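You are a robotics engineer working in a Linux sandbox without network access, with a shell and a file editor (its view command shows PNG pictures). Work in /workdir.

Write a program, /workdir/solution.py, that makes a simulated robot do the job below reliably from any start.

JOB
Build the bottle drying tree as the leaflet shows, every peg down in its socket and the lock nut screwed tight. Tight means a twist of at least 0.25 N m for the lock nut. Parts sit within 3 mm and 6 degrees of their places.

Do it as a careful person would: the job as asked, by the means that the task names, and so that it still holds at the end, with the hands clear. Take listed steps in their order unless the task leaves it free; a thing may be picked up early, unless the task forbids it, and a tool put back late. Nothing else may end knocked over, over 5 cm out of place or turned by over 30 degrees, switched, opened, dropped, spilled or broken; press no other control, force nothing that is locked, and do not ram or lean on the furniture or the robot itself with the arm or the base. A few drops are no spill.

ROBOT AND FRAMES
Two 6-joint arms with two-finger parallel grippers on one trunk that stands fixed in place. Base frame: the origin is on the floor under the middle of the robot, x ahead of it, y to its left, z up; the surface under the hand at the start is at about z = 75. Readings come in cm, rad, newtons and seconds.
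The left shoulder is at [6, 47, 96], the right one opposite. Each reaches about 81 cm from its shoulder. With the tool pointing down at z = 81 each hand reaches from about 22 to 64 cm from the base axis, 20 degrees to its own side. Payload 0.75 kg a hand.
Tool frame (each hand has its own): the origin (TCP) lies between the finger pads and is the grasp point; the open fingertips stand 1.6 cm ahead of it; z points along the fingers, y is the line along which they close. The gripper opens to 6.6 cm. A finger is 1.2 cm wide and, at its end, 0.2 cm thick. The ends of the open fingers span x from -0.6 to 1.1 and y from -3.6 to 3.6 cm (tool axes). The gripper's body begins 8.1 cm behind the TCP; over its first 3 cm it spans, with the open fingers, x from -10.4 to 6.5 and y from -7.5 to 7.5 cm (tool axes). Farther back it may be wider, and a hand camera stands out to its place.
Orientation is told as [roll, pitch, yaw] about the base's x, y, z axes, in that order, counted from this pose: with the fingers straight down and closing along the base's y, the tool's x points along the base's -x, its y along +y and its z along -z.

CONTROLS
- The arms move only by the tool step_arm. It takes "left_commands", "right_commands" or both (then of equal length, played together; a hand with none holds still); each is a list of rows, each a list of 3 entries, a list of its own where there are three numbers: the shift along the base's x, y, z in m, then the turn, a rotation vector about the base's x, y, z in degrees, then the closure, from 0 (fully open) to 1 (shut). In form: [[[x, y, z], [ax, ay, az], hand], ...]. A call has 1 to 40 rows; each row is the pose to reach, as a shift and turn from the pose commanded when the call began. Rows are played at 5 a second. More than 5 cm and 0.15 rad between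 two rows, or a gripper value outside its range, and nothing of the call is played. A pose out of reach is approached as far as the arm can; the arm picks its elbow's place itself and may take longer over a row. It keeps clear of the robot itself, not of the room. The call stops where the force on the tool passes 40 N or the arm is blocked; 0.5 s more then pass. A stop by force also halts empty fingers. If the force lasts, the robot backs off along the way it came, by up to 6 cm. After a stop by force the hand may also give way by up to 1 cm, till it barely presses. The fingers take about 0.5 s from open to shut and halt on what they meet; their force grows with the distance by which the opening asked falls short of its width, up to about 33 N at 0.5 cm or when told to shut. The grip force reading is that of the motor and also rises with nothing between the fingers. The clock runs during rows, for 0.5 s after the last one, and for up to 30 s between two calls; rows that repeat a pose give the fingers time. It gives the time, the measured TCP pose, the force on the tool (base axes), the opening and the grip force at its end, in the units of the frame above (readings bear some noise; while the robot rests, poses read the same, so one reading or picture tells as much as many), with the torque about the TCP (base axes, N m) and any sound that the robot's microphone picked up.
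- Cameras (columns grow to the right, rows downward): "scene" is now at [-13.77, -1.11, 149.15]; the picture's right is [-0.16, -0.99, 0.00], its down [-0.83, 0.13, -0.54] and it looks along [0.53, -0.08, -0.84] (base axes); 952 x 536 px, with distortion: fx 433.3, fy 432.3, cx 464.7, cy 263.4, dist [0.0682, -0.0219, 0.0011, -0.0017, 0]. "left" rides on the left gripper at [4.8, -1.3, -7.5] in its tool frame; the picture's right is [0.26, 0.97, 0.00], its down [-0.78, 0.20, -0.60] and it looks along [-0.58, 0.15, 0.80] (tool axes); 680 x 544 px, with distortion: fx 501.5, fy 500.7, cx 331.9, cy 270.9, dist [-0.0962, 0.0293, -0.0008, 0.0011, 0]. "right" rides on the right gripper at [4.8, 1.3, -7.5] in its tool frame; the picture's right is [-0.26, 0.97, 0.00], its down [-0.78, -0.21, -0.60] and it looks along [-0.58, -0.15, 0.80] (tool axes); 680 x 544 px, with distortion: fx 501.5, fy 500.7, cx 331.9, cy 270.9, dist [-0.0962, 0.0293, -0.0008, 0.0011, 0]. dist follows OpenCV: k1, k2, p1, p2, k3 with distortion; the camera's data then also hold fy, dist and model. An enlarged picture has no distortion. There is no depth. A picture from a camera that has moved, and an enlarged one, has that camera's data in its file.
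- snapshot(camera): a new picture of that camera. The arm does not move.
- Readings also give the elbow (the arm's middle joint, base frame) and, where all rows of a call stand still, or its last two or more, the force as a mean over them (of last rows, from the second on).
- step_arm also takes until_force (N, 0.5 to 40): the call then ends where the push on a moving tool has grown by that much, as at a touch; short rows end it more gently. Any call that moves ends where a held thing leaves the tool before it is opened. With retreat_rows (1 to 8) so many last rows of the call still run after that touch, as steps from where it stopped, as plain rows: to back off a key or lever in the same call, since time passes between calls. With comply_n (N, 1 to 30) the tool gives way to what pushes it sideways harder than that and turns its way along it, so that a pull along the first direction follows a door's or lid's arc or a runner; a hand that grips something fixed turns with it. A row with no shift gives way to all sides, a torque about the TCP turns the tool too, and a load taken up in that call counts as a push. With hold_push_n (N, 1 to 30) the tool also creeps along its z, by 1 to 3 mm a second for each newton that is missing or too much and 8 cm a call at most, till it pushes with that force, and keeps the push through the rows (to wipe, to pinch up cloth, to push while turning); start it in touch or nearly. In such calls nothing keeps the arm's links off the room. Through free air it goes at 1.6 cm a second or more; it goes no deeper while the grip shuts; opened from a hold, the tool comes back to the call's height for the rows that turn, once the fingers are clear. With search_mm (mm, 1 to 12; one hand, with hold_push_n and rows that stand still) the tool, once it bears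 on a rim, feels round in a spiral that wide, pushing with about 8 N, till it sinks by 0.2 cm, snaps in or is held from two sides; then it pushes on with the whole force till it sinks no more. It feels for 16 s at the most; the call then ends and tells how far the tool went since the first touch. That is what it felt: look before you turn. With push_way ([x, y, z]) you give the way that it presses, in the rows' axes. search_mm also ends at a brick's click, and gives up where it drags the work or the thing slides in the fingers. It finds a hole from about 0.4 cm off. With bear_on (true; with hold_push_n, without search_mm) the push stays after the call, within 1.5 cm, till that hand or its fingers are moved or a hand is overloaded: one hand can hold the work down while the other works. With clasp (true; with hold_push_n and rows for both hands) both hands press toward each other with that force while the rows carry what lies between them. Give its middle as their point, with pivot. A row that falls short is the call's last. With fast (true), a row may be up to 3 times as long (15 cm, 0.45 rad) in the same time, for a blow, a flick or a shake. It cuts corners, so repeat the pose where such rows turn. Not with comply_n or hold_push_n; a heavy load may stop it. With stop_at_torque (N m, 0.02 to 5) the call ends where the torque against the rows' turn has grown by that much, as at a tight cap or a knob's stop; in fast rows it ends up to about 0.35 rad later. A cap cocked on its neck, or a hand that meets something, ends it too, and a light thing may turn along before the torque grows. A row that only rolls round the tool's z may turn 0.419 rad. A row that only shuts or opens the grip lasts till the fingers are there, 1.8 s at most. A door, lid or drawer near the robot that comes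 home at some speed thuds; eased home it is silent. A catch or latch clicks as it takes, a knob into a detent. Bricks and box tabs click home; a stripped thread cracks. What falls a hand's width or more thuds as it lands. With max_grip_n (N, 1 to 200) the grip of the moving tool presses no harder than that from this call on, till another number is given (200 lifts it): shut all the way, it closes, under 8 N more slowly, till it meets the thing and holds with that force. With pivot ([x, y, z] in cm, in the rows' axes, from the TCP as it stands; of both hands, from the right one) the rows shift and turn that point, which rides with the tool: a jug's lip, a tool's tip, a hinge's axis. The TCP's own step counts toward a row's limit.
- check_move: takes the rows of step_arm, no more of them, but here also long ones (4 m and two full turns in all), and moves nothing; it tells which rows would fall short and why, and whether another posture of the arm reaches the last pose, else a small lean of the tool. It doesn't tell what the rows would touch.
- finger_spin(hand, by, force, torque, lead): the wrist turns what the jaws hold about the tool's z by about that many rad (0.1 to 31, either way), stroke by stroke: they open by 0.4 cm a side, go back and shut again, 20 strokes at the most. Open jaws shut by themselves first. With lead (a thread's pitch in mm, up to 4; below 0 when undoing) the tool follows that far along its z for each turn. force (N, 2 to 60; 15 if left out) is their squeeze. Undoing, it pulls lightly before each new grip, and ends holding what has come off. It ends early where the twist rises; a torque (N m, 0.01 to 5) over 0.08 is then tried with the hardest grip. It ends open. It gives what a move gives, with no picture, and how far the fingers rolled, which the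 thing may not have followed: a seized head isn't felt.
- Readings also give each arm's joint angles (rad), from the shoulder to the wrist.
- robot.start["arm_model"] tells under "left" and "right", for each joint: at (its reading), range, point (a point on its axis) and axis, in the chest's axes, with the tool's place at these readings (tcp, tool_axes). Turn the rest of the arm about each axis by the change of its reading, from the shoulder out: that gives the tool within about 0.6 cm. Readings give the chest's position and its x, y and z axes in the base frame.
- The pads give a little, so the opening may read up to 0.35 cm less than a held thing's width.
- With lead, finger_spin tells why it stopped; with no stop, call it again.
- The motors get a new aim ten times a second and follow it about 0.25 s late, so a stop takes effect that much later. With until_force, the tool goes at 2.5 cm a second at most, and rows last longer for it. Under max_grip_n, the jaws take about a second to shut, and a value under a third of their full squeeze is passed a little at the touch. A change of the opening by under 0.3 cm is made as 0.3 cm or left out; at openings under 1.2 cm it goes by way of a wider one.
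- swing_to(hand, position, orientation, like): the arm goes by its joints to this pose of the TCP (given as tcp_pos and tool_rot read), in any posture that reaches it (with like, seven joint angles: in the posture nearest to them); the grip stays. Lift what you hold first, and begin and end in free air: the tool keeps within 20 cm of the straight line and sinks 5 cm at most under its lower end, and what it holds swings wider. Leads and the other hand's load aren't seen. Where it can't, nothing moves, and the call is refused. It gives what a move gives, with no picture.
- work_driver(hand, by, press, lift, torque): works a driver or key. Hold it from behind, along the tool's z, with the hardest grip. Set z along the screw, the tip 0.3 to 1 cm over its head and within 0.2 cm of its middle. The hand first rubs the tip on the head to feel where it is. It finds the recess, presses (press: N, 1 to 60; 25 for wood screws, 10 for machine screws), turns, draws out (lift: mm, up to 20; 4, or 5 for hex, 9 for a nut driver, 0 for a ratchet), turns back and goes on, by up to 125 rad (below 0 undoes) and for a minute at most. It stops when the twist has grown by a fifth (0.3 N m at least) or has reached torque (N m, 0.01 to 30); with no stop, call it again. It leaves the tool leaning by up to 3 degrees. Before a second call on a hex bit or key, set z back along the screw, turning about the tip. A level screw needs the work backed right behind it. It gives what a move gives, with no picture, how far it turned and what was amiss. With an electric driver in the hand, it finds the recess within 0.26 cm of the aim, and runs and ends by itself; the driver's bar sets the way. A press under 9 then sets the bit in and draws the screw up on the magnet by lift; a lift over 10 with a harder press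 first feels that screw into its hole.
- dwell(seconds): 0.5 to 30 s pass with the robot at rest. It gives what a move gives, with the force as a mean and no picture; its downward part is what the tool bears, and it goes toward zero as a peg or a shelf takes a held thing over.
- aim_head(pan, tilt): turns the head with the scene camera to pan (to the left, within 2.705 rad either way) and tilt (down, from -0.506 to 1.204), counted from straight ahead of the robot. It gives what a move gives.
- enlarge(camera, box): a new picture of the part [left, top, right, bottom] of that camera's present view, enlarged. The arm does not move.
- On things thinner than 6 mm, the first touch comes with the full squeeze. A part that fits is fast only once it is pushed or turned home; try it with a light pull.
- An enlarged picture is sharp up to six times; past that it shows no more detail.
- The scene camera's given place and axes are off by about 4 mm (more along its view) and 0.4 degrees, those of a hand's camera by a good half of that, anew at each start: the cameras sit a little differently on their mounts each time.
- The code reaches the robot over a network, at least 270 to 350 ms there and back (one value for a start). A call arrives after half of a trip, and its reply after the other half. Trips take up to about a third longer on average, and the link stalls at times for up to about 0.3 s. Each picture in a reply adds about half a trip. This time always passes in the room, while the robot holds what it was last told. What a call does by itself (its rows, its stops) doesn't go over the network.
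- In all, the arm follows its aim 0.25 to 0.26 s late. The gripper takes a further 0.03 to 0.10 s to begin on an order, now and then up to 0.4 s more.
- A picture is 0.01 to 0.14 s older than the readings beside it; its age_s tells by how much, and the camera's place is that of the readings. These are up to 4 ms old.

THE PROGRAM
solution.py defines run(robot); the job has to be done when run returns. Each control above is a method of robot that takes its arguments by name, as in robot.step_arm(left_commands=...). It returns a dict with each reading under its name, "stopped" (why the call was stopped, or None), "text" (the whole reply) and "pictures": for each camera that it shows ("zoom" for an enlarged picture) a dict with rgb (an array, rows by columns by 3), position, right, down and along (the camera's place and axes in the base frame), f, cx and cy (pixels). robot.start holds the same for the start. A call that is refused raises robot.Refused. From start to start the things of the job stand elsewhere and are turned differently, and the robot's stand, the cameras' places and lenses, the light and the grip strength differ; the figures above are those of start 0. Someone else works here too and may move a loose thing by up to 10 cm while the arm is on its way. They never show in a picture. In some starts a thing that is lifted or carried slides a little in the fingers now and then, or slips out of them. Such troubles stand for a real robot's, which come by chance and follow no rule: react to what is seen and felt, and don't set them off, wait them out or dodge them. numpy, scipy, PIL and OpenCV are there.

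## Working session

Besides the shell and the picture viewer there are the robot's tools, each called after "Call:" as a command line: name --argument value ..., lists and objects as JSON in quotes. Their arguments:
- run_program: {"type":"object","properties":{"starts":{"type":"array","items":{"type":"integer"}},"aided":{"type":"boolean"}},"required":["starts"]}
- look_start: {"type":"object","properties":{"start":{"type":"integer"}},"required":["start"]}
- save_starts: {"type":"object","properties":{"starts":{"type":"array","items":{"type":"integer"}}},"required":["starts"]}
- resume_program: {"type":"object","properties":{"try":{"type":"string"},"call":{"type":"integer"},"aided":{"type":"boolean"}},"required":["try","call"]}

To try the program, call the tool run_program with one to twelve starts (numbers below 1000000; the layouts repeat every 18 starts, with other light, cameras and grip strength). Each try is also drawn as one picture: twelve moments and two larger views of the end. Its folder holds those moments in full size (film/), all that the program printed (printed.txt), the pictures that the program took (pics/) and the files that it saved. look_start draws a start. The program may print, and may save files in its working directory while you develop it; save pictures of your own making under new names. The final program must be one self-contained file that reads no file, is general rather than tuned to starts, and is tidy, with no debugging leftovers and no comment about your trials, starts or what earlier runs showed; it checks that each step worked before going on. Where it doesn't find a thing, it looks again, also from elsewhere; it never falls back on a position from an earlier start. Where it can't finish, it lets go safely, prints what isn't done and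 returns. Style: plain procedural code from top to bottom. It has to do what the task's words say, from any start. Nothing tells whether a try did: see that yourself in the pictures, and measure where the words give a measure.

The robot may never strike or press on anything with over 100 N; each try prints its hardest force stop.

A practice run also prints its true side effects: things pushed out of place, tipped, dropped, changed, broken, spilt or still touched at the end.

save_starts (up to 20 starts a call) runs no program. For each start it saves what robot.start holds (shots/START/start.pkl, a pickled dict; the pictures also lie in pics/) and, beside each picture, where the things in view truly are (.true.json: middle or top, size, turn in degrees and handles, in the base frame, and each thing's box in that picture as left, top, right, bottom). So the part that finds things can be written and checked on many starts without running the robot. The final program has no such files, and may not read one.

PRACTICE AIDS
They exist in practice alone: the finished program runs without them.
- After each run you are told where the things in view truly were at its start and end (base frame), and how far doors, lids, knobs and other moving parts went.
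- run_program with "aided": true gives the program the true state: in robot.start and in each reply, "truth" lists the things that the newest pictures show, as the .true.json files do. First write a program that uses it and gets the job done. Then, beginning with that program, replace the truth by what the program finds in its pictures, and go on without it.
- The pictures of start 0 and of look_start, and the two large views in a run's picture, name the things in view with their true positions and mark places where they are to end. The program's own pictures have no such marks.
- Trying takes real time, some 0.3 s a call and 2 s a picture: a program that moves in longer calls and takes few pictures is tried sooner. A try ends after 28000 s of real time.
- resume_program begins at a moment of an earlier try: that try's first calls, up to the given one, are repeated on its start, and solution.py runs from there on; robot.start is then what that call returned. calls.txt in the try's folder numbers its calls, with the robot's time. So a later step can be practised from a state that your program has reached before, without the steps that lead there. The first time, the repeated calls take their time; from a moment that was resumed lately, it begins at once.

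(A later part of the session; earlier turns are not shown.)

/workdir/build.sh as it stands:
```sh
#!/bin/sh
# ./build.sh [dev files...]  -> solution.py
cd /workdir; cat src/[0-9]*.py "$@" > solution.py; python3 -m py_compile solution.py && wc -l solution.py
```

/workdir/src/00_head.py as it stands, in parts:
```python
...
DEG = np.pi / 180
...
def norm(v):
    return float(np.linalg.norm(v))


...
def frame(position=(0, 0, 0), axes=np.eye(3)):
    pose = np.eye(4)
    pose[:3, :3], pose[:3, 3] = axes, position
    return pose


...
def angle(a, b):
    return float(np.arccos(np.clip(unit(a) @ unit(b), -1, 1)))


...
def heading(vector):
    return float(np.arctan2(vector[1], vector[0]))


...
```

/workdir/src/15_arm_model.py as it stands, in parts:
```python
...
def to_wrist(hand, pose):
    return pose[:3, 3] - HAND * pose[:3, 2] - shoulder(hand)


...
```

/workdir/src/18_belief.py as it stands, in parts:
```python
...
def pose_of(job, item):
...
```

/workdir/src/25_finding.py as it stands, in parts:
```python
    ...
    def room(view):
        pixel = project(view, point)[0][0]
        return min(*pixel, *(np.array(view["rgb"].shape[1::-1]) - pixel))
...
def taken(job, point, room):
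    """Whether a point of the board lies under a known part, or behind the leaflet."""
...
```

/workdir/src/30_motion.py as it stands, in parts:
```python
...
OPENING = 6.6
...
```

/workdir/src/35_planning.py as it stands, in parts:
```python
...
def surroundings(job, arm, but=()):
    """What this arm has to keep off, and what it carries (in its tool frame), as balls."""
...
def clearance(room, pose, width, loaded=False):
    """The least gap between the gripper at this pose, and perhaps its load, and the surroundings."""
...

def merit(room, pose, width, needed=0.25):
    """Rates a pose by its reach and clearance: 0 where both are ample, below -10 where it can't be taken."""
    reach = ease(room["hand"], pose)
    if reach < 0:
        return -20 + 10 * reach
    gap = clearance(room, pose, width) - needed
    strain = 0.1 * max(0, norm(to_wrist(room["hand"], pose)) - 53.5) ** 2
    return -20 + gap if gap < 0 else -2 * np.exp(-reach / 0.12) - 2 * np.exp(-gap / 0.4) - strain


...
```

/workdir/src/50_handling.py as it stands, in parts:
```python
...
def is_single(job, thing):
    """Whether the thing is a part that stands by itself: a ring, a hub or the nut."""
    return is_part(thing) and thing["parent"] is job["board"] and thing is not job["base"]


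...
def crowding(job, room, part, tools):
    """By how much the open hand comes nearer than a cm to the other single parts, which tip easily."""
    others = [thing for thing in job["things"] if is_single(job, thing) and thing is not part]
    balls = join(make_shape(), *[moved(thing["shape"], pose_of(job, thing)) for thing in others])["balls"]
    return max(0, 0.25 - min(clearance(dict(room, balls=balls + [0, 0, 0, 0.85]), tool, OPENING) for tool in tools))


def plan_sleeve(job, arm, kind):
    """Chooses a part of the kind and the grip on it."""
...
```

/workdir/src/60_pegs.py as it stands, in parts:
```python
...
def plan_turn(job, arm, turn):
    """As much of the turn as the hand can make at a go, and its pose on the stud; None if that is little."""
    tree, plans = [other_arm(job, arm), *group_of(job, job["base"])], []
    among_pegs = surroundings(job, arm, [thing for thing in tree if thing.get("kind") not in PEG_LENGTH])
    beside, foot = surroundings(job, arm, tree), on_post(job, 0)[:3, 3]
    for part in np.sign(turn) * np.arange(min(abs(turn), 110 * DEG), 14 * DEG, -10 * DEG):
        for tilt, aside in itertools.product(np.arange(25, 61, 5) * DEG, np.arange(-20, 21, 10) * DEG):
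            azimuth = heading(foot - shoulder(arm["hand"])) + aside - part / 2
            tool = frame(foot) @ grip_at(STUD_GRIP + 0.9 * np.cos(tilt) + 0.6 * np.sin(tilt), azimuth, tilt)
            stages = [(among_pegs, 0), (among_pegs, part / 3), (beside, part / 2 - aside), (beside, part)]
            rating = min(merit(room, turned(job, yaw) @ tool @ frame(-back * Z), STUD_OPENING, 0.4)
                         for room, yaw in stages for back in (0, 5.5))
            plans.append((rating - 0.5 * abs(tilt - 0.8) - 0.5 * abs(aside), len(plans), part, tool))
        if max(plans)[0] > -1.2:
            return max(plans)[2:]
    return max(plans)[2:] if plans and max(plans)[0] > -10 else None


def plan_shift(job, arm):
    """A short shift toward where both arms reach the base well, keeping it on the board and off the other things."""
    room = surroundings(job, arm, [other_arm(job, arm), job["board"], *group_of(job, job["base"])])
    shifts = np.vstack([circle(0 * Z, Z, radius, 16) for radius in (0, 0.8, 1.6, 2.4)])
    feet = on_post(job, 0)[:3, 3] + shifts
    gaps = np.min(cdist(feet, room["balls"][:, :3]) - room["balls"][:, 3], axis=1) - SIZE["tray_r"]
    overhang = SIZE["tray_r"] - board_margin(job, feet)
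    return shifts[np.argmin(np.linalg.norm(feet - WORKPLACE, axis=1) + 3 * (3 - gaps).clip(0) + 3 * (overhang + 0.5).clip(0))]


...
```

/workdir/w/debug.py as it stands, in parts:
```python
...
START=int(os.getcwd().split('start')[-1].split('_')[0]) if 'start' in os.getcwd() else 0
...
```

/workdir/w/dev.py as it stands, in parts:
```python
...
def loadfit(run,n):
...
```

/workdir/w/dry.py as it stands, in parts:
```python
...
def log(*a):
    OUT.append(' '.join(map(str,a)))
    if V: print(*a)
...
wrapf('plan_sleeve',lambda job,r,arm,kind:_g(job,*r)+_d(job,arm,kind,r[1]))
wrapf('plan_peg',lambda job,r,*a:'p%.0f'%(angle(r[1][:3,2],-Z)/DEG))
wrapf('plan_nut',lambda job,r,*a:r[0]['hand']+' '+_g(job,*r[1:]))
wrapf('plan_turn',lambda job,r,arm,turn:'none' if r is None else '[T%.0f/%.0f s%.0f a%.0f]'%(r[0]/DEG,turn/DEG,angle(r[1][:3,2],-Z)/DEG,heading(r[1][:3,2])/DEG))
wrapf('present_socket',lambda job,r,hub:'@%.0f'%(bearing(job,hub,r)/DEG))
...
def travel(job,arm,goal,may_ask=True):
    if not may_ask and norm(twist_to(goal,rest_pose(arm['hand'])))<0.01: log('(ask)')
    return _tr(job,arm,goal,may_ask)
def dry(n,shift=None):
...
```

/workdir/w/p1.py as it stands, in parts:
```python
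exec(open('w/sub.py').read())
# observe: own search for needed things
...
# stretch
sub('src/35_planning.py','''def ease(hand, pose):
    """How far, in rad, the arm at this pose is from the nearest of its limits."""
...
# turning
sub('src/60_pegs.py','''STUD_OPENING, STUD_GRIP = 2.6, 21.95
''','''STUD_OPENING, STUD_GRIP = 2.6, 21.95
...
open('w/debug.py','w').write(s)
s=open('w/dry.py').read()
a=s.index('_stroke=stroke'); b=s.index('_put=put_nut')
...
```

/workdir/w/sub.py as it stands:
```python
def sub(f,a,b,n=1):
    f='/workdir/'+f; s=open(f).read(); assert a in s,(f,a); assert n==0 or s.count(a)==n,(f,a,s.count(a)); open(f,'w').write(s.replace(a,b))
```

```bash
cd /workdir; cat > w/p2.py <<'E'
exec(open('w/sub.py').read())
sub('src/35_planning.py','''    strain = 0.1 * max(0, norm(to_wrist(room["hand"], pose)) - 53.5) ** 2
''','''    strain = 0.15 * max(0, norm(to_wrist(room["hand"], pose)) - easy_reach) ** 2
''')
sub('src/35_planning.py','''def merit(room, pose, width, needed=0.25):
    """Rates a pose by its reach and clearance: 0 where both are ample, below -10 where it can't be taken."""
''','''def merit(room, pose, width, needed=0.25, easy_reach=55.5):
    """Rates a pose by its reach and clearance: 0 where both are ample, below -10 where it can't be taken.

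    The more the arm is stretched, the more of its joints' friction is read as a force on the tool."""
''')
sub('src/60_pegs.py','STUD_OPENING, 0.4)','STUD_OPENING, 0.4, 53.5)')
sub('src/60_pegs.py','3 * (3 - gaps).clip(0)','3 * (2.5 - gaps).clip(0)')
sub('w/dry.py',"'[T%.0f/%.0f s%.0f a%.0f]'%(r[0]/DEG,turn/DEG,angle(r[1][:3,2],-Z)/DEG,heading(r[1][:3,2])/DEG)","'[T%.0f s%.0f r%.1f]'%(r[0]/DEG,angle(r[1][:3,2],-Z)/DEG,norm(to_wrist('right',r[1])))")
sub('w/dry.py',"lambda job,r,*a:'p%.0f'%(angle(r[1][:3,2],-Z)/DEG)","lambda job,r,*a:'p%.0f/%.0f'%(angle(r[1][:3,2],-Z)/DEG,norm(to_wrist('left',pose_of(job,r[0])@r[1])))")
sub('w/dry.py',"log('(ask)')","pass")
E
python3 w/p2.py; export OMP_NUM_THREADS=1; (python3 w/dry.py 2 9 > w/o1.txt 2>&1 & python3 w/dry.py 6 8 > w/o2.txt 2>&1; wait); cat w/o1.txt w/o2.txt
cat > w/t3.py <<'E'
exec(open('w/dev.py').read())
job=loadfit('026_start13',12)[0]
import re
for n in (20,21,22,23):
    job=loadfit('026_start13',n)[0]
    print(n,[(t['kind'],np.round(pose_of(job,t)[:3,3],1).tolist()) for t in job['things'] if is_single(job,t) and t['kind'] in('red','green')])
E
grep -E "PLAN_SLEEVE|fit .*green" runs/026_start13/log.txt | sed -E 's/(fit [0-9]+).*(green [0-9.]+\/[0-9]+).*/\1 \2/' | cut -c1-120 | head -30
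```

```text
2 sim 2068 pics 213 strokes 18 cpu 13 | ring a-14 t55 >a68 fall3.6 show14 red a93 t40 >a43 fall4.8 [T-55 s50 r54.9] (55,-6) @2 p5/55 [T-90 s50 r56.1] (53,-7) @22 p5/56 [T-100 s50 r55.1] (51,-9) [T-42 s35 r52.1] (50,-10) @1 p10/57 [T-110 s40 r54.4] (50,-10) @3 p15/57 ring a-31 t40 >a11 fall1.3 show15 green a85 t35 >a41 fall0.2 [T-60 s35 r51.6] (50,-10) @6 p20/55 [T-110 s40 r54.4] (50,-10) @19 p20/56 [T-110 s40 r54.4] (50,-10) @32 p25/56 [T-110 s40 r54.4] (50,-10) [T-56 s35 r51.4] (50,-10) @6 p30/56 ring a76 t40 >a68 fall0.2 show15 red a39 t35 >a43 fall0.1 [T-63 s35 r51.8] (50,-11) @16 p10/46 [T-110 s40 r53.9] (50,-11) [T-57 s35 r50.9] (50,-11) @14 p10/48 [T-110 s40 r53.9] (50,-11) [T-55 s35 r50.8] (50,-11) @14 p10/50 [T-110 s40 r53.9] (50,-11) [T-54 s30 r52.3] (50,-11) @14 p10/44 right nut a0 t40 right t40
9 sim 1862 pics 203 strokes 18 cpu 14 | ring a-32 t55 >a20 fall3.6 show14 red a120 t40 >a45 fall4.8 [T-61 s45 r53.6] (47,-2) @2 p0/46 [T-110 s50 r55.8] (46,-4) @6 p0/47 [T-110 s45 r54.5] (44,-6) @10 p0/49 [T-110 s40 r53.2] (43,-6) @12 p0/51 ring a85 t40 >a17 fall1.3 show15 green a96 t30 >a47 fall0.2 @-32 p0/51 [T-72 s35 r50.4] (44,-6) @7 p0/52 [T-110 s40 r53.2] (44,-6) @20 p0/54 [T-110 s40 r53.2] (44,-6) @33 p0/56 ring a125 t30 >a53 fall0.2 show19 red a45 t30 >a68 fall0.1 @-12 p0/43 [T-97 s35 r53.0] (46,-7) @24 p0/38 [T-110 s40 r53.2] (47,-9) [T-66 s35 r50.8] (47,-9) @17 p0/40 [T-110 s35 r54.1] (47,-9) [T-58 s30 r51.8] (47,-9) @14 p0/36 right nut a90 t40 right t40
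6 sim 2077 pics 213 strokes 18 cpu 15 | ring a-20 t60 >a69 fall0.1 show14 red a-44 t40 >a44 fall4.8 [T-56 s50 r55.2] (55,-6) @2 p5/55 [T-80 s50 r55.2] (53,-7) @30 p5/56 [T-100 s50 r55.3] (51,-8) [T-52 s35 r52.9] (50,-9) @1 p10/56 [T-110 s45 r53.9] (50,-9) @3 p15/56 ring a-86 t40 >a71 fall1.3 show15 green a-36 t35 >a41 fall0.2 [T-60 s35 r52.0] (50,-9) @6 p15/57 [T-110 s45 r53.9] (50,-9) @19 p20/56 [T-110 s45 r53.9] (50,-9) @32 p25/56 [T-110 s45 r53.9] (50,-9) [T-56 s35 r51.8] (50,-9) @6 p30/56 ring a-30 t30 >a39 fall0.2 show19 red a45 t35 >a44 fall0.1 [T-63 s35 r52.2] (50,-9) @16 p5/45 [T-110 s45 r53.9] (50,-9) [T-57 s35 r51.8] (50,-9) @14 p5/47 [T-110 s45 r53.9] (50,-9) [T-55 s35 r51.7] (50,-9) @14 p5/49 [T-110 s45 r53.9] (50,-9) [T-54 s30 r53.2] (50,-9) @13 p5/52 right nut a15 t40 right t40
8 sim 2057 pics 211 strokes 18 cpu 15 | ring a74 t55 >a69 fall3.6 show14 red a-42 t40 >a44 fall4.8 [T-59 s45 r53.1] (51,-7) @2 p0/53 [T-110 s45 r55.9] (48,-7) @5 p0/55 [T-110 s45 r54.3] (48,-7) @7 p5/55 [T-110 s45 r54.3] (48,-7) @9 p5/56 ring a-8 t40 >a17 fall1.3 show15 green a28 t35 >a47 fall0.2 [T-68 s35 r52.8] (48,-7) @7 p10/55 [T-110 s45 r54.3] (48,-7) @20 p10/56 [T-110 s45 r54.3] (48,-7) @33 p15/56 [T-110 s45 r54.3] (48,-7) [T-57 s35 r52.2] (48,-7) @6 p20/56 ring a139 t25 >a39 fall0.2 show19 red a-39 t25 >a44 fall0.1 [T-63 s35 r52.5] (47,-9) @18 p0/44 [T-110 s40 r53.1] (47,-9) [T-59 s35 r50.3] (47,-9) @15 p0/46 [T-110 s40 r53.1] (47,-9) [T-55 s35 r50.1] (47,-9) @14 p0/51 [T-110 s45 r50.1] (47,-9) [T-54 s30 r51.6] (47,-9) @14 p0/48 right nut a45 t50 right t40
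[   28    77] fit 3 green 0.77/468
[   70   162] PLAN_SLEEVE ring [ 44.45 -28.85  76.15] az 99 tilt 55 down [-1.42  4.71  5.56] cpu 1.1
[   96   229] fit 9 green 0.10/582
[  107   262] fit 10 green 0.10/264
[  138   348] PLAN_SLEEVE red [ 53.64 -24.9   76.1 ] az -45 tilt 40 down [-2.56  1.57  8.8 ] cpu 0.1
[  148   365] fit 12 green 0.18/281
[  148   365] fit 12 green 0.20/288
[  148   365] fit 12 green 0.19/281
[  263   615] PLAN_SLEEVE red [ 47.33 -26.26  76.12] az -47 tilt 40 down [-2.55  3.14  8.8 ] cpu 0.1
[  790  1943] PLAN_SLEEVE ring [ 38.1  -30.74  76.11] az -50 tilt 40 down [-0.93  1.57  9.95] cpu 0.9
```

```bash
cd /workdir; export OMP_NUM_THREADS=1; cat > w/t3.py <<'E'
exec(open('w/dev.py').read())
def show(job,kind):
    arm=job['arms']['right']; room=surroundings(job,arm); t0=time.time(); part,grip=plan_sleeve(job,arm,kind); P=pose_of(job,part)
    tools=[P@grip@frame(-b*Z) for b in (0,2.5,5.5)]
    return '%s %s az %.0f t %.0f crowd %.2f gap %.2f %.1fs'%(kind,P[:2,3].round(0),heading(-(P@grip)[:3,0])/DEG,angle(grip[:3,2],-Z)/DEG,crowding(job,room,part,tools),min(clearance(room,t,OPENING) for t in tools),time.time()-t0)
for s in (13,0,1,2,3,4,5,6,8,9,10,12):
    job=loadfit('026_start%d'%s,7)[0]; print(s,show(job,'ring'),'|',show(job,'red'),flush=True)
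E
python3 w/t3.py
```

```text
13 ring [ 45. -29.] az 119 t 55 crowd 0.00 gap 0.39 1.3s | red [ 53. -25.] az -45 t 40 crowd 0.00 gap 0.76 0.1s
0 ring [ 63. -37.] az 57 t 55 crowd 0.00 gap 0.39 1.4s | red [ 34. -50.] az -108 t 35 crowd 0.00 gap 0.77 0.1s
1 ring [ 46. -25.] az -29 t 55 crowd 0.00 gap 0.37 1.2s | red [ 54. -24.] az -45 t 40 crowd 0.00 gap 0.76 0.1s
2 ring [ 52. -30.] az -13 t 55 crowd 0.00 gap 0.39 0.8s | red [ 43. -42.] az 92 t 45 crowd 0.00 gap 0.64 0.1s
3 ring [ 31. -26.] az -69 t 55 crowd 0.00 gap 0.38 1.7s | red [ 54. -35.] az -44 t 50 crowd 0.00 gap 0.50 0.2s
4 ring [ 52. -43.] az 96 t 60 crowd 0.00 gap 0.41 1.3s | red [ 54. -25.] az -45 t 40 crowd 0.00 gap 0.76 0.1s
5 ring [ 30. -20.] az 156 t 55 crowd 0.00 gap 0.37 1.2s | red [ 40. -35.] az -44 t 40 crowd 0.00 gap 0.76 0.1s
6 ring [ 45. -24.] az -21 t 60 crowd 0.00 gap 0.41 1.0s | red [ 49. -36.] az -45 t 45 crowd 0.00 gap 0.64 0.1s
8 ring [ 43. -46.] az 74 t 55 crowd 0.00 gap 0.61 1.1s | red [ 37. -33.] az -41 t 40 crowd 0.00 gap 0.76 0.1s
9 ring [ 45. -32.] az 93 t 60 crowd 0.00 gap 0.43 1.3s | red [ 32. -30.] az 120 t 40 crowd 0.00 gap 0.76 0.1s
10 ring [ 56. -44.] az -86 t 60 crowd 0.00 gap 0.83 1.1s | red [ 41. -45.] az 39 t 40 crowd 0.00 gap 0.76 0.1s
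12 ring [ 46. -40.] az -97 t 60 crowd 0.00 gap 0.54 1.0s | red [ 37. -31.] az -33 t 40 crowd 0.00 gap 0.76 0.1s
```

```bash
cd /workdir; cat > w/e15.py <<'E'

if START%18 in (0,3,4):
    ORDER=['nut']; stack_top=lambda job:21.68
else:
    ORDER=ORDER[:6]; tighten_nut=lambda job: job.update(tight=True)
E
./build.sh w/debug.py w/e15.py
```

```text
2068 solution.py
```

Call:
run_program --starts '[18,21,22,20,24]'

```text
start 18: the program ran to its end; ended at 540 s after 199 calls; force stops 0; side effects: none; picture: runs/027_start18/film.png
truly, at the start (base frame, cm): spacer ring middle [36.2, -35.2, 77.2], turned -86.0 degrees; peg hub middle [52.6, -30.1, 78.5], turned -17.0 degrees; long peg middle [49.0, 24.2, 81.9], turned -90.0 degrees; long peg middle [49.0, 19.8, 81.9], turned -90.0 degrees; long peg middle [49.0, 15.4, 81.9], turned -90.0 degrees; long peg middle [49.0, 11.0, 81.9], turned -90.0 degrees; spacer ring middle [28.9, -36.9, 77.2], turned -143.0 degrees; peg hub middle [50.6, -50.6, 77.7], turned -110.0 degrees; long peg middle [54.5, 24.2, 81.9], turned -90.0 degrees; long peg middle [54.5, 19.8, 81.9], turned -90.0 degrees; long peg middle [54.5, 15.4, 81.9], turned -90.0 degrees; long peg middle [54.5, 11.0, 81.9], turned -90.0 degrees; spacer ring middle [62.6, -36.7, 77.2], turned -103.0 degrees; peg hub middle [34.1, -50.8, 77.7], turned 116.0 degrees; short peg middle [39.5, 24.2, 80.2], turned -90.0 degrees; short peg middle [39.5, 19.8, 80.2], turned -90.0 degrees
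truly, at the end (base frame, cm): spacer ring middle [36.2, -35.2, 77.2], turned -86.0 degrees; peg hub middle [52.6, -30.1, 78.5], turned -17.0 degrees; long peg middle [49.0, 24.2, 81.9], turned -90.0 degrees; long peg middle [49.0, 19.8, 81.9], turned -90.0 degrees; long peg middle [49.0, 15.4, 81.9], turned -90.0 degrees; long peg middle [49.0, 11.0, 81.9], turned -90.0 degrees; spacer ring middle [28.9, -36.9, 77.2], turned -143.0 degrees; peg hub middle [50.7, -50.6, 77.7], turned -110.0 degrees; long peg middle [54.5, 24.2, 81.9], turned -90.0 degrees; long peg middle [54.5, 19.8, 81.9], turned -90.0 degrees; long peg middle [54.5, 15.4, 81.9], turned -90.0 degrees; long peg middle [54.5, 11.0, 81.9], turned -90.0 degrees; spacer ring middle [62.6, -36.7, 77.2], turned -103.0 degrees; peg hub middle [34.0, -50.8, 77.7], turned 116.0 degrees; short peg middle [39.5, 24.2, 80.2], turned -90.0 degrees; short peg middle [39.5, 19.8, 80.2], turned -90.0 degrees
The tree is built and its lock nut is tight.

start 21: the program ran to its end; ended at 557 s after 205 calls; force stops 0; side effects: none; picture: runs/027_start21/film.png
truly, at the start (base frame, cm): spacer ring middle [41.0, -33.5, 77.2], turned 178.0 degrees; peg hub middle [54.0, -34.8, 78.5], turned -90.0 degrees; long peg middle [49.0, 19.2, 81.9], turned -90.0 degrees; long peg middle [49.0, 14.8, 81.9], turned -90.0 degrees; long peg middle [49.0, 10.4, 81.9], turned -90.0 degrees; long peg middle [49.0, 6.0, 81.9], turned -90.0 degrees; spacer ring middle [29.9, -32.8, 77.2], turned -101.0 degrees; peg hub middle [61.6, -49.4, 78.5], turned 75.0 degrees; long peg middle [54.5, 19.2, 81.9], turned -90.0 degrees; long peg middle [54.5, 14.8, 81.9], turned -90.0 degrees; long peg middle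 [54.5, 10.4, 81.9], turned -90.0 degrees; long peg middle [54.5, 6.0, 81.9], turned -90.0 degrees; spacer ring middle [31.5, -25.7, 77.2], turned 111.0 degrees; peg hub middle [36.9, -46.7, 78.5], turned -112.0 degrees; short peg middle [39.5, 19.2, 80.2], turned -90.0 degrees; short peg middle [39.5, 14.8, 80.2], turned -90.0 degrees
truly, at the end (base frame, cm): spacer ring middle [41.0, -33.5, 77.2], turned 178.0 degrees; peg hub middle [54.0, -34.8, 78.5], turned -90.0 degrees; long peg middle [49.0, 19.2, 81.9], turned -90.0 degrees; long peg middle [49.0, 14.8, 81.9], turned -90.0 degrees; long peg middle [49.0, 10.4, 81.9], turned -90.0 degrees; long peg middle [49.0, 6.0, 81.9], turned -90.0 degrees; spacer ring middle [29.9, -32.8, 77.2], turned -101.0 degrees; peg hub middle [61.6, -49.4, 78.5], turned 75.0 degrees; long peg middle [54.5, 19.2, 81.9], turned -90.0 degrees; long peg middle [54.5, 14.8, 81.9], turned -90.0 degrees; long peg middle [54.5, 10.4, 81.9], turned -90.0 degrees; long peg middle [54.5, 6.0, 81.9], turned -90.0 degrees; spacer ring middle [31.5, -25.7, 77.2], turned 111.0 degrees; peg hub middle [36.9, -46.7, 78.5], turned -112.0 degrees; short peg middle [39.5, 19.2, 80.2], turned -90.0 degrees; short peg middle [39.5, 14.8, 80.2], turned -90.0 degrees
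The tree is built and its lock nut is tight.

start 22: the program ran to its end; ended at 541 s after 203 calls; force stops 0; side effects: none; picture: runs/027_start22/film.png
truly, at the start (base frame, cm): spacer ring middle [52.1, -42.7, 77.2], turned -14.0 degrees; peg hub middle [54.0, -24.8, 78.5], turned -90.0 degrees; long peg middle [49.0, 29.2, 81.9], turned -90.0 degrees; long peg middle [49.0, 24.8, 81.9], turned -90.0 degrees; long peg middle [49.0, 20.4, 81.9], turned -90.0 degrees; long peg middle [49.0, 16.0, 81.9], turned -90.0 degrees; spacer ring middle [28.6, -32.1, 77.2], turned 63.0 degrees; peg hub middle [41.2, -31.5, 78.5], turned 174.0 degrees; long peg middle [54.5, 29.2, 81.9], turned -90.0 degrees; long peg middle [54.5, 24.8, 81.9], turned -90.0 degrees; long peg middle [54.5, 20.4, 81.9], turned -90.0 degrees; long peg middle [54.5, 16.0, 81.9], turned -90.0 degrees; spacer ring middle [45.6, -41.5, 77.2], turned 40.0 degrees; peg hub middle [35.0, -43.0, 78.5], turned -16.0 degrees; short peg middle [39.5, 29.2, 80.2], turned -90.0 degrees; short peg middle [39.5, 24.8, 80.2], turned -90.0 degrees
truly, at the end (base frame, cm): spacer ring middle [52.1, -42.7, 77.2], turned -14.0 degrees; peg hub middle [54.0, -24.8, 78.5], turned -90.0 degrees; long peg middle [49.0, 29.2, 81.9], turned -90.0 degrees; long peg middle [49.0, 24.8, 81.9], turned -90.0 degrees; long peg middle [49.0, 20.4, 81.9], turned -90.0 degrees; long peg middle [49.0, 16.0, 81.9], turned -90.0 degrees; spacer ring middle [28.6, -32.1, 77.2], turned 63.0 degrees; peg hub middle [41.2, -31.5, 78.5], turned 174.0 degrees; long peg middle [54.5, 29.2, 81.9], turned -90.0 degrees; long peg middle [54.5, 24.8, 81.9], turned -90.0 degrees; long peg middle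 [54.5, 20.4, 81.9], turned -90.0 degrees; long peg middle [54.5, 16.0, 81.9], turned -90.0 degrees; spacer ring middle [45.6, -41.5, 77.2], turned 40.0 degrees; peg hub middle [35.0, -43.0, 78.5], turned -17.0 degrees; short peg middle [39.5, 29.2, 80.2], turned -90.0 degrees; short peg middle [39.5, 24.8, 80.2], turned -90.0 degrees
The tree is built and its lock nut is tight.

start 20: the program ran to its end; ended at 870 s after 362 calls; force stops 1, the hardest at 40 N; side effects: none; picture: runs/027_start20/film.png
truly, at the start (base frame, cm): spacer ring middle [52.2, -29.7, 77.2], turned 97.0 degrees; peg hub middle [71.0, -41.2, 78.5], turned -6.0 degrees; long peg middle [59.0, 29.2, 81.9], turned -90.0 degrees; long peg middle [59.0, 24.8, 81.9], turned -90.0 degrees; long peg middle [59.0, 20.4, 81.9], turned -90.0 degrees; long peg middle [59.0, 16.0, 81.9], turned -90.0 degrees; spacer ring middle [59.5, -21.8, 77.2], turned 98.0 degrees; peg hub middle [58.0, -46.8, 77.3], turned -5.0 degrees; long peg middle [64.5, 29.2, 81.9], turned -90.0 degrees; long peg middle [64.5, 24.8, 81.9], turned -90.0 degrees; long peg middle [64.5, 20.4, 81.9], turned -90.0 degrees; long peg middle [64.5, 16.0, 81.9], turned -90.0 degrees; spacer ring middle [60.6, -33.1, 77.2], turned -1.0 degrees; peg hub middle [43.5, -42.2, 78.5], turned 48.0 degrees; short peg middle [49.5, 29.2, 80.2], turned -90.0 degrees; short peg middle [49.5, 24.8, 80.2], turned -90.0 degrees
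truly, at the end (base frame, cm): spacer ring middle [52.2, -11.1, 79.2], turned -144.0 degrees; peg hub middle [71.0, -41.2, 78.5], turned -6.0 degrees; long peg middle [47.3, -14.9, 85.7], turned 156.0 degrees; long peg middle [55.9, -15.9, 85.8], turned -99.0 degrees; long peg middle [57.0, -7.3, 85.7], turned 156.0 degrees; long peg middle [48.3, -6.4, 85.8], turned -177.0 degrees; spacer ring middle [60.3, -23.4, 77.2], turned 104.0 degrees; peg hub middle [58.0, -46.8, 77.3], turned -5.0 degrees; long peg middle [54.5, -3.2, 78.5], turned -166.0 degrees; long peg middle [64.5, 24.8, 81.9], turned -90.0 degrees; long peg middle [64.5, 20.4, 81.9], turned -90.0 degrees; long peg middle [64.5, 16.0, 81.9], turned -90.0 degrees; spacer ring middle [60.6, -33.1, 77.2], turned -1.0 degrees; peg hub middle [52.1, -11.1, 82.5], turned 38.0 degrees; short peg middle [49.5, 29.2, 80.2], turned -90.0 degrees; short peg middle [49.5, 24.8, 80.2], turned -90.0 degrees
Step 5: the left arm was stopped: stopped in row 23 (left hand): the force on the tool passed its limit at 40 N (the readings are from after the stop) (hand on the other arm); the commanded pose is now the measured one.
Step 6: the peg is not seen in its socket.
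The tree is built and its lock nut is tight.

start 24: the program ran to its end; ended at 645 s after 260 calls; force stops 0; side effects: none; picture: runs/027_start24/film.png
truly, at the start (base frame, cm): spacer ring middle [51.2, -45.3, 76.6], turned 65.0 degrees; peg hub middle [64.0, -24.8, 78.5], turned -90.0 degrees; long peg middle [59.0, 29.2, 81.9], turned -90.0 degrees; long peg middle [59.0, 24.8, 81.9], turned -90.0 degrees; long peg middle [59.0, 20.4, 81.9], turned -90.0 degrees; long peg middle [59.0, 16.0, 81.9], turned -90.0 degrees; spacer ring middle [45.0, -23.8, 77.2], turned -90.0 degrees; peg hub middle [64.9, -39.1, 78.5], turned -36.0 degrees; long peg middle [64.5, 29.2, 81.9], turned -90.0 degrees; long peg middle [64.5, 24.8, 81.9], turned -90.0 degrees; long peg middle [64.5, 20.4, 81.9], turned -90.0 degrees; long peg middle [64.5, 16.0, 81.9], turned -90.0 degrees; spacer ring middle [40.3, -32.3, 77.2], turned 110.0 degrees; peg hub middle [49.0, -35.8, 78.5], turned -90.0 degrees; short peg middle [49.5, 29.2, 80.2], turned -90.0 degrees; short peg middle [49.5, 24.8, 80.2], turned -90.0 degrees
truly, at the end (base frame, cm): spacer ring middle [51.2, -45.4, 76.6], turned 64.0 degrees; peg hub middle [64.0, -24.8, 78.5], turned -90.0 degrees; long peg middle [47.6, -14.5, 85.7], turned -154.0 degrees; long peg middle [55.7, -11.3, 85.8], turned 104.0 degrees; long peg middle [52.6, -3.3, 85.7], turned -176.0 degrees; long peg middle [59.0, 16.0, 81.9], turned -90.0 degrees; spacer ring middle [50.1, -8.9, 79.2], turned 66.0 degrees; peg hub middle [64.9, -39.1, 78.5], turned -36.0 degrees; long peg middle [44.5, -6.4, 85.7], turned -89.0 degrees; long peg middle [64.5, 24.8, 81.9], turned -90.0 degrees; long peg middle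 [64.5, 20.4, 81.9], turned -90.0 degrees; long peg middle [64.5, 16.0, 81.9], turned -90.0 degrees; spacer ring middle [40.3, -32.3, 77.2], turned 110.0 degrees; peg hub middle [50.1, -8.9, 82.5], turned 66.0 degrees; short peg middle [49.5, 29.2, 80.2], turned -90.0 degrees; short peg middle [49.5, 24.8, 80.2], turned -90.0 degrees
The tree is built and its lock nut is tight.
```

```bash
cd /workdir; for s in 18 21 22; do echo == $s; grep -E "TWIST|BEGIN_STR|PLAN_STR" runs/027_start$s/log.txt | sed -E 's/^\[[^]]*\] //; s/TWIST ([-0-9.]+).*/\1/; s/BEGIN_STROKE h ([0-9.]+) .*base (\[[^]]*\]) ([-0-9.]+).*/|h\1 \2 \3/' | tr '\n' ' ' | sed 's/|/\n/g' | tail -7; grep BEAR runs/027_start$s/log.txt | sed -E 's/.*M \[[^,]*,[^,]*, ([-0-9.]+)\].*/\1/' | head -20 | tr '\n' ' '; echo; done; for s in 20 24; do grep -E "TURNED|PRESENT|TROUB|PLAN_PEG|SEAT_PEG|REJ" runs/027_start$s/log.txt | cut -c1-170; done
```

```text
== 18
h22.10 [ 47.   -10.69  76.21] 2.3 
h22.04 [ 46.99 -10.68  76.21] 2.4 
h21.97 [ 46.81 -10.81  76.21] 0.9 
h21.90 [ 46.84 -10.86  76.21] 0.8 
h21.83 [ 46.83 -10.85  76.21] 0.6 0.19 0.15 0.12 -0.02 0.13 0.17 0.21 0.24 
h21.83 [ 46.84 -10.86  76.21] 0.7 0.24 0.23 0.19 -0.07 0.16 0.24 0.23 0.25 
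h21.77 [ 46.84 -10.94  76.21] 0.2 0.29 0.19 0.13 0.04 0.17 0.31 0.56 0.88 0.3 0.25 0.22 0.32 0.24 0.3 0.31 0.27 0.25 0.26 0.29 0.19 0.23 0.29 0.26 0.29 0.31 0.28 0.19 0.15 
== 21
h22.04 [ 47.18 -15.52  76.3 ] -1.0 
h21.97 [ 47.17 -15.53  76.3 ] -1.0 
h21.91 [ 47.04 -15.34  76.3 ] -1.4 
h21.85 [ 46.98 -15.19  76.31] -1.9 0.20 0.23 0.08 0.04 0.05 0.11 0.24 0.23 
h21.83 [ 46.97 -15.19  76.31] -2.1 0.26 0.28 0.16 0.05 0.13 0.18 0.22 0.28 
h21.76 [ 46.97 -15.18  76.31] -2.4 0.24 0.19 0.21 0.06 0.15 0.20 0.30 0.42 
h21.71 [ 46.99 -15.16  76.31] -2.1 0.93 1.07 0.29 0.26 -0.26 0.31 0.29 0.23 0.25 0.21 0.24 0.25 0.27 0.29 0.29 0.25 0.25 0.26 0.28 0.28 0.2 0.23 
== 22
h22.03 [47.5  -5.81 76.37] -0.2 
h21.97 [47.48 -5.81 76.37] 0.1 
h21.89 [47.48 -5.8  76.38] -0.7 
h21.83 [47.42 -5.81 76.38] -0.8 0.22 0.20 0.11 0.02 0.05 0.15 0.17 0.18 
h21.83 [47.45 -5.82 76.38] -0.2 0.18 0.24 0.16 0.02 0.14 0.23 0.21 0.26 
h21.76 [47.49 -5.9  76.38] -0.1 0.23 0.16 0.15 0.05 0.14 0.24 0.44 0.60 
h21.68 [47.54 -6.05 76.38] -1.0 0.89 -0.2 0.19 -0.33 0.27 0.26 0.25 0.27 0.27 0.24 0.25 0.25 0.22 0.25 0.23 0.25 0.27 0.25 0.28 0.22 0.2 
[  231   457] TURNED level 9 tilt 50 stretch 55.5 asked -56 got -40 eff 0.72 shift [-2.22 -0.92] moved [-2.23 -0.93] base [55.36 -6.19 76.41] -41.0
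[  231   457] PRESENT_SOCKET 6 cpu 2.9
[  231   457] PLAN_PEG long [59.17 29.27 76.3 ] az -18 tilt 5 cpu 0.2
[  291   583] SEAT_PEG 0.89 [ -0.01  -0.    -2.38   2.15   0.03 -44.98] base [55.33 -6.23 76.45] -41.2 cpu 0.8
[  341   717] TURNED level 9 tilt 50 stretch 55.4 asked -80 got -60 eff 0.74 shift [-2.22 -0.92] moved [-2.19 -0.88] base [53.14 -7.11 76.47] -100.7
[  378   816] TURNED level 9 tilt 40 stretch 54.5 asked -47 got -30 eff 0.63 shift [-1.7 -1.7] moved [ 0.92 -1.59] base [54.07 -8.7  76.5 ] -130.4
[  378   816] PRESENT_SOCKET 8 cpu 6.8
[  378   817] PLAN_PEG long [59.15 24.83 76.35] az -23 tilt 5 cpu 0.2
[  433   937] SEAT_PEG 0.90 [ -0.02   0.    -2.37   2.03   0.01 -44.98] base [54.07 -8.71 76.51] -130.1 cpu 0.8
[  490  1099] TURNED level 9 tilt 50 stretch 55.3 asked -100 got -78 eff 0.78 shift [-2.4  0. ] moved [-1.42 -0.47] base [52.65 -9.18 76.53] 151.7
[  490  1099] PRESENT_SOCKET 22 cpu 3.8
[  490  1099] PLAN_PEG long [59.14 20.42 76.39] az -27 tilt 10 cpu 0.1
[  527  1162] TROUBLE Trouble('the left arm was stopped: stopped in row 23 (left hand): the force on the tool passed its limit at 40 N (the readings are from after the st
[  546  1213] PRESENT_SOCKET 22 cpu 0.0
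[  591  1321] SEAT_PEG 0.91 [-0.01 -0.01 -2.39  2.94  0.13 30.03] base [52.66 -9.16 76.48] 149.9 cpu 1.0
[  657  1515] TURNED level 9 tilt 50 stretch 55.2 asked -110 got -116 eff 1.06 shift [-1.6  0. ] moved [-0.44 -1.84] base [ 52.23 -11.    76.5 ] 33.7
[  657  1515] PRESENT_SOCKET -5 cpu 4.8
[  657  1515] PLAN_PEG long [64.65 29.25 76.37] az -17 tilt 20 cpu 0.2
[  726  1669]   REJECTED
[  726  1669] TROUBLE Trouble('the peg is not seen in its socket')
[  793  1805] PRESENT_SOCKET 0 cpu 0.0
[  793  1805] PLAN_PEG long [59.16 16.07 76.35] az -30 tilt 20 cpu 0.1
[  853  1942] SEAT_PEG 0.80 [-0.01 -0.01 -2.34  2.33  0.26 44.98] base [ 52.23 -10.98  76.48] 38.2 cpu 1.0
[  234   459] TURNED level 9 tilt 50 stretch 55.5 asked -57 got -43 eff 0.76 shift [-2.22 -0.92] moved [-1.97 -0.58] base [55.89 -6.07 76.2 ] -43.5
[  234   459] PRESENT_SOCKET 4 cpu 3.0
[  234   459] PLAN_PEG long [59.41 29.01 76.08] az -19 tilt 5 cpu 0.2
[  292   576] SEAT_PEG 0.93 [ -0.04   0.01  -2.29   2.29  -0.46 -29.99] base [55.91 -6.04 76.17] -43.6 cpu 0.8
[  344   709] TURNED level 9 tilt 50 stretch 55.9 asked -80 got -77 eff 0.96 shift [-2.22 -0.92] moved [-2.28 -0.72] base [53.63 -6.76 76.2 ] -120.3
[  344   709] PRESENT_SOCKET 18 cpu 3.7
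[  344   709] PLAN_PEG long [59.4  24.67 76.07] az -23 tilt 10 cpu 0.2
[  397   827] SEAT_PEG 0.93 [ -0.04   0.02  -2.43   2.07  -0.02 -44.98] base [53.58 -6.77 76.22] -120.4 cpu 0.9
[  447   969] TURNED level 9 tilt 50 stretch 56.0 asked -100 got -79 eff 0.79 shift [-2.22 -0.92] moved [-2.34 -1.01] base [51.24 -7.79 76.23] 160.8
[  447   969] PRESENT_SOCKET 32 cpu 4.0
[  447   969] PLAN_PEG long [59.34 20.23 76.08] az -27 tilt 15 cpu 0.2
[  510  1113] SEAT_PEG 0.91 [-0.02  0.01 -2.39  3.05  0.14 30.04] base [51.26 -7.79 76.24] 161.1 cpu 0.9
[  564  1284] TURNED level 9 tilt 45 stretch 55.8 asked -110 got -95 eff 0.87 shift [-0.61 -1.48] moved [-0.89 -1.28] base [50.36 -9.08 76.23] 65.7
[  564  1284] PRESENT_SOCKET 28 cpu 5.0
[  564  1284] PLAN_PEG long [64.79 29.01 76.09] az -17 tilt 20 cpu 0.1
[  628  1423] SEAT_PEG 0.92 [-0.02  0.01 -2.39  2.52 -0.32 30.02] base [50.37 -9.08 76.23] 65.8 cpu 1.1
```

```bash
cd /workdir; grep -B14 -A12 "REPLY stopped" runs/027_start20/log.txt | cut -c1-200 | sed -e 's/lead.*//'
```

```text
[  490  1086] go right tcp [ 47.38  -8.36 104.06] miss [-0.09  0.01  0.18] [ 0.14 -0.13 -0.21] F [12.5, 17.3, 1.2] M [0.11, -0.15, 0.26] w 2.57 
[  490  1099] fit 30 surprise 4.6 cam 0.12,0.26 0.01,0.01 | base 0.88/3380 nut 0.82/199 ring 0.94/400 red 0.89/724 red 0.80/1063 long 0.85/322
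[  490  1099] TURNED level 9 tilt 50 stretch 55.3 asked -100 got -78 eff 0.78 shift [-2.4  0. ] moved [-1.42 -0.47] base [52.65 -9.18 76.53] 151.7
[  490  1099] PRESENT_SOCKET 22 cpu 3.8
[  490  1099] PLAN_PEG long [59.14 20.42 76.39] az -27 tilt 10 cpu 0.1
[  496  1102] set_grip left tcp [36.76  7.28 97.49]  F [2.4, -3.4, 0.1] M [0.12, 0.02, -0.01] w 3.06 
[  501  1110] travel left tcp [57.98 21.   92.81] miss [-0.12  0.04  0.02] [ 0.1  -0.    0.25] F [-22.7, 11.0, -4.5] M [-0.1, -0.29, 0.03] w 3.06 
[  501  1113] fit 31 surprise 2.2 cam 0.07,0.11 | long 0.99/427 long 0.93/174 long 0.92/363 long 0.71/200 long 0.96/229 long 0.98/376
[  504  1116] go left tcp [58.44 20.75 89.45] miss [-0.13  0.04 -0.38] [0.34 0.64 0.13] F [3.0, -1.3, 5.2] M [0.18, 0.35, -0.01] w 3.06 
[  507  1122] settle 0.17 left tcp [58.66 20.76 89.96] miss [0.08 0.05 0.13] [-0.07 -0.22 -0.19] F [26.4, -11.5, 1.2] M [0.07, 0.38, -0.04] w 3.06 
[  509  1125] go left tcp [58.92 20.36 87.58] miss [-0.06 -0.15  0.21] [ 0.25 -0.4  -0.28] F [5.6, -1.4, 4.4] M [0.08, 0.39, -0.01] w 3.06 
[  512  1129] settle 0.11 left tcp [59.07 20.57 87.38] miss [0.09 0.06 0.01] [0.2  0.01 0.05] F [25.3, -13.3, -1.2] M [0.0, 0.24, -0.02] w 3.06 
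[  513  1132] set_grip left tcp [59.05 20.6  87.39]  F [25.7, -12.2, 0.1] M [0.14, 0.34, 0.02] w 1.05 
[  516  1138] go left tcp [58.98 20.71 90.72] miss [-0.06  0.11 -0.18] [ 0.08 -0.17  0.13] F [-4.4, 1.4, -8.3] M [-0.25, -0.27, 0.06] w 1.05 
[  521  1162]   REPLY stopped in row 23 (left hand): the force on the tool passed its limit at 40 N (the readings are from after the stop) (hand on the other arm); the commanded pose is now the measur
[  527  1162] TROUBLE Trouble('the left arm was stopped: stopped in row 23 (left hand): the force on the tool passed its limit at 40 N (the readings are from after the stop) (hand on the other arm); t
[  527  1162] STEP 5 True
[  528  1164] set_grip left tcp [42.26 -3.59 94.05]  F [-2.3, 6.0, -1.8] M [-0.31, -0.13, -0.18] w 1.05 
[  539  1187] travel left tcp [ 28.14  55.8  109.41] miss [ 0.14 -0.2   1.41] [-0.25 -1.92  0.82] F [2.9, -0.7, 4.7] M [0.24, -0.29, 0.03] w 1.05 
[  546  1202] travel right tcp [ 30.51 -58.87 107.44] miss [ 2.51 -2.87 -0.56] [-3.95  1.27 -2.63] F [11.1, -2.9, 7.8] M [0.02, 0.2, -0.09] w 2.57 
[  546  1213] find_lost 32 []
[  546  1213] HUNT missing [] | base 0.87 [52.7 -9.2] leaflet 0.80 [71.1 -5.2] nut 0.80 [39.5  1.1] ring 0.98 [ 60.6 -33. ] ring 0.95 [ 59.5 -21.7] red 0.89 [ 71.1 -41.1] green 0.89 [ 58.  -46.7] long
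[  546  1213] PRESENT_SOCKET 22 cpu 0.0
[  560  1237] travel left tcp [42.24 -3.75 95.05] miss [-0.29 -0.09  1.12] [-0.84 -0.96 -0.71] F [-8.6, 15.0, 0.5] M [0.29, 0.16, 0.27] w 1.05 
[  565  1250] travel right tcp [ 36.12 -20.88  95.12] miss [ 2.31 -2.99 -0.62] [-1.05 -1.88 -4.49] F [1.3, -1.2, 6.0] M [-0.23, 0.27, -0.05] w 2.57 
[  567  1255] set_grip right tcp [ 36.13 -20.89  95.1 ]  F [1.0, 0.1, -0.7] M [0.17, -0.04, 0.01] w 6.57 
[  567  1261] fit 33 surprise 4.0 cam 0.09,0.11 0.05,0.09 | base 0.84/3674 nut 0.91/606 ring 0.94/279 ring 0.93/631 red 0.74/626 red 0.76/1481 long 0.57/283 long 0.74/618 long 0.82/799 d0.14,0.2
```

```bash
cd /workdir; awk '/PLAN_PEG long \[64.65/{p=1} p{print} /TROUBLE/{if(p) exit}' runs/027_start20/log.txt | cut -c1-230 | sed -e 's/lead.*//; s/ M \[[^]]*\]//' | sed -n '9,40p'
```

```text
[  680  1547] set_grip left tcp [64.39 29.45 87.31]  F [-21.3, 5.7, -0.5] w 1.05 
[  682  1555] go left tcp [64.59 29.37 91.39] miss [ 0.2  -0.08  0.58] [ 0.04 -0.54  0.02] F [-2.5, 0.3, -8.4] w 1.07 
[  694  1580] travel left tcp [46.14 -1.38 93.52] miss [ 0.21 -0.01 -0.33] [ 1.49  1.44 -0.64] F [-15.7, 12.8, -0.9] w 1.07 
[  701  1591] travel right tcp [ 38.62 -18.89  97.8 ] miss [ 2.16 -2.68 -0.88] [-3.01 -2.08 -2.85] F [0.1, 1.8, 5.9] w 2.57 
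[  702  1594] set_grip right tcp [ 38.6  -18.81  97.8 ]  F [-0.5, 0.4, -0.2] w 6.58 
[  702  1600] fit 39 surprise 4.1 cam 0.05,0.08 0.02,0.07 | base 0.81/4031 nut 0.89/617 ring 0.19/411 red 0.81/682 red 0.74/1213 green 0.87/327 long 0.96/154 long 0.94/206 long 0.65/158 long 0.85/506 long 0.83/867 d0.17,1.4
[  702  1600] LOOK_AT_HELD long 0.83 pads [  0.04  -0.03  10.41 163.64  21.34] rel [ 0.08  5.17  7.85 -0.4  30.75 38.95] cpu 1.0
[  706  1606] go left tcp [46.17 -1.74 94.01] miss [-0.11 -0.07  0.92] [ 0.63  1.47 -0.88] F [12.4, -11.3, 0.0] w 1.07 
[  710  1614] settle 0.63 left tcp [46.09 -1.78 93.6 ] miss [-0.2  -0.12  0.51] [ 0.17  1.02 -0.71] F [15.0, -11.0, 0.4] w 1.07 
[  710  1620] fit 40 surprise 1.4 cam 0.01,0.06 0.01,0.03 | base 0.78/4000 nut 0.87/618 ring 0.22/393 red 0.84/685 red 0.77/1094 green 0.85/341 long 0.96/206 long 0.65/158 long 0.85/479 long 0.84/873
[  710  1620] LOOK_AT_HELD long 0.84 pads [  0.06  -0.03  10.43 163.53  21.55] rel [-0.39  4.68  8.07  0.77 32.15 39.03] cpu 1.0
[  713  1625] go left tcp [46.04 -1.81 91.85] miss [-0.44  0.12 -0.76] [ 1.24  1.93 -0.48] F [0.4, 1.6, 5.1] w 1.07 
[  717  1635] settle 0.77 left tcp [46.35 -1.57 92.2 ] miss [-0.12  0.36 -0.4 ] [ 1.8  -0.93 -1.36] F [17.0, -13.6, -3.3] w 1.07 
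[  719  1642] go left tcp [47.71 -3.34 92.26] miss [ 0.72 -0.65  0.96] [-0.84 -0.99  0.04] F [-17.8, 15.1, -0.2] w 1.07 
[  722  1654] go left tcp [47.48 -3.14 89.58] miss [ 0.09  0.15 -0.69] [0.51 0.38 0.2 ] F [3.3, -1.6, 3.2] w 1.07 
[  724  1658] set_grip left tcp [47.4  -3.16 89.37]  F [-4.1, 3.8, 3.2] w 2.96 
[  726  1662] go left tcp [46.25 -0.07 91.87] miss [-0.75  0.15 -0.18] [ 0.77  2.05 -1.54] F [16.2, -13.5, -3.3] w 2.96 
[  726  1667] fit 41 surprise 8.1 cam 0.03,0.04 0.02,0.05 | base 0.80/3936 d0.01,1.7 nut 0.92/618 ring 0.20/544 red 0.81/700 red 0.61/1409 d0.01,1.6 green 0.82/275 long 0.95/166 long 0.94/206 long 0.11/449 d0.09,1.6 long 0.06/535 
[  726  1668] fit 41 surprise 16.9 cam 0.03,0.04 0.03,0.05 | base 0.78/3939 d0.02,3.3 nut 0.91/618 ring 0.21/532 red 0.82/692 red 0.70/1423 d0.01,3.3 green 0.81/275 long 0.94/166 long 0.94/206 long 0.35/402 d0.16,3.3 long 0.36/566
[  726  1669] fit 41 surprise 24.6 cam 0.06,0.07 0.03,0.05 | base 0.72/3921 d0.01,4.4 nut 0.91/618 ring 0.23/525 red 0.88/669 red 0.77/1444 d0.01,4.4 green 0.80/275 long 0.94/168 long 0.94/206 long 0.57/363 d0.21,4.4 long 0.82/592
[  726  1669]   REJECTED
[  726  1669] TROUBLE Trouble('the peg is not seen in its socket')
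```

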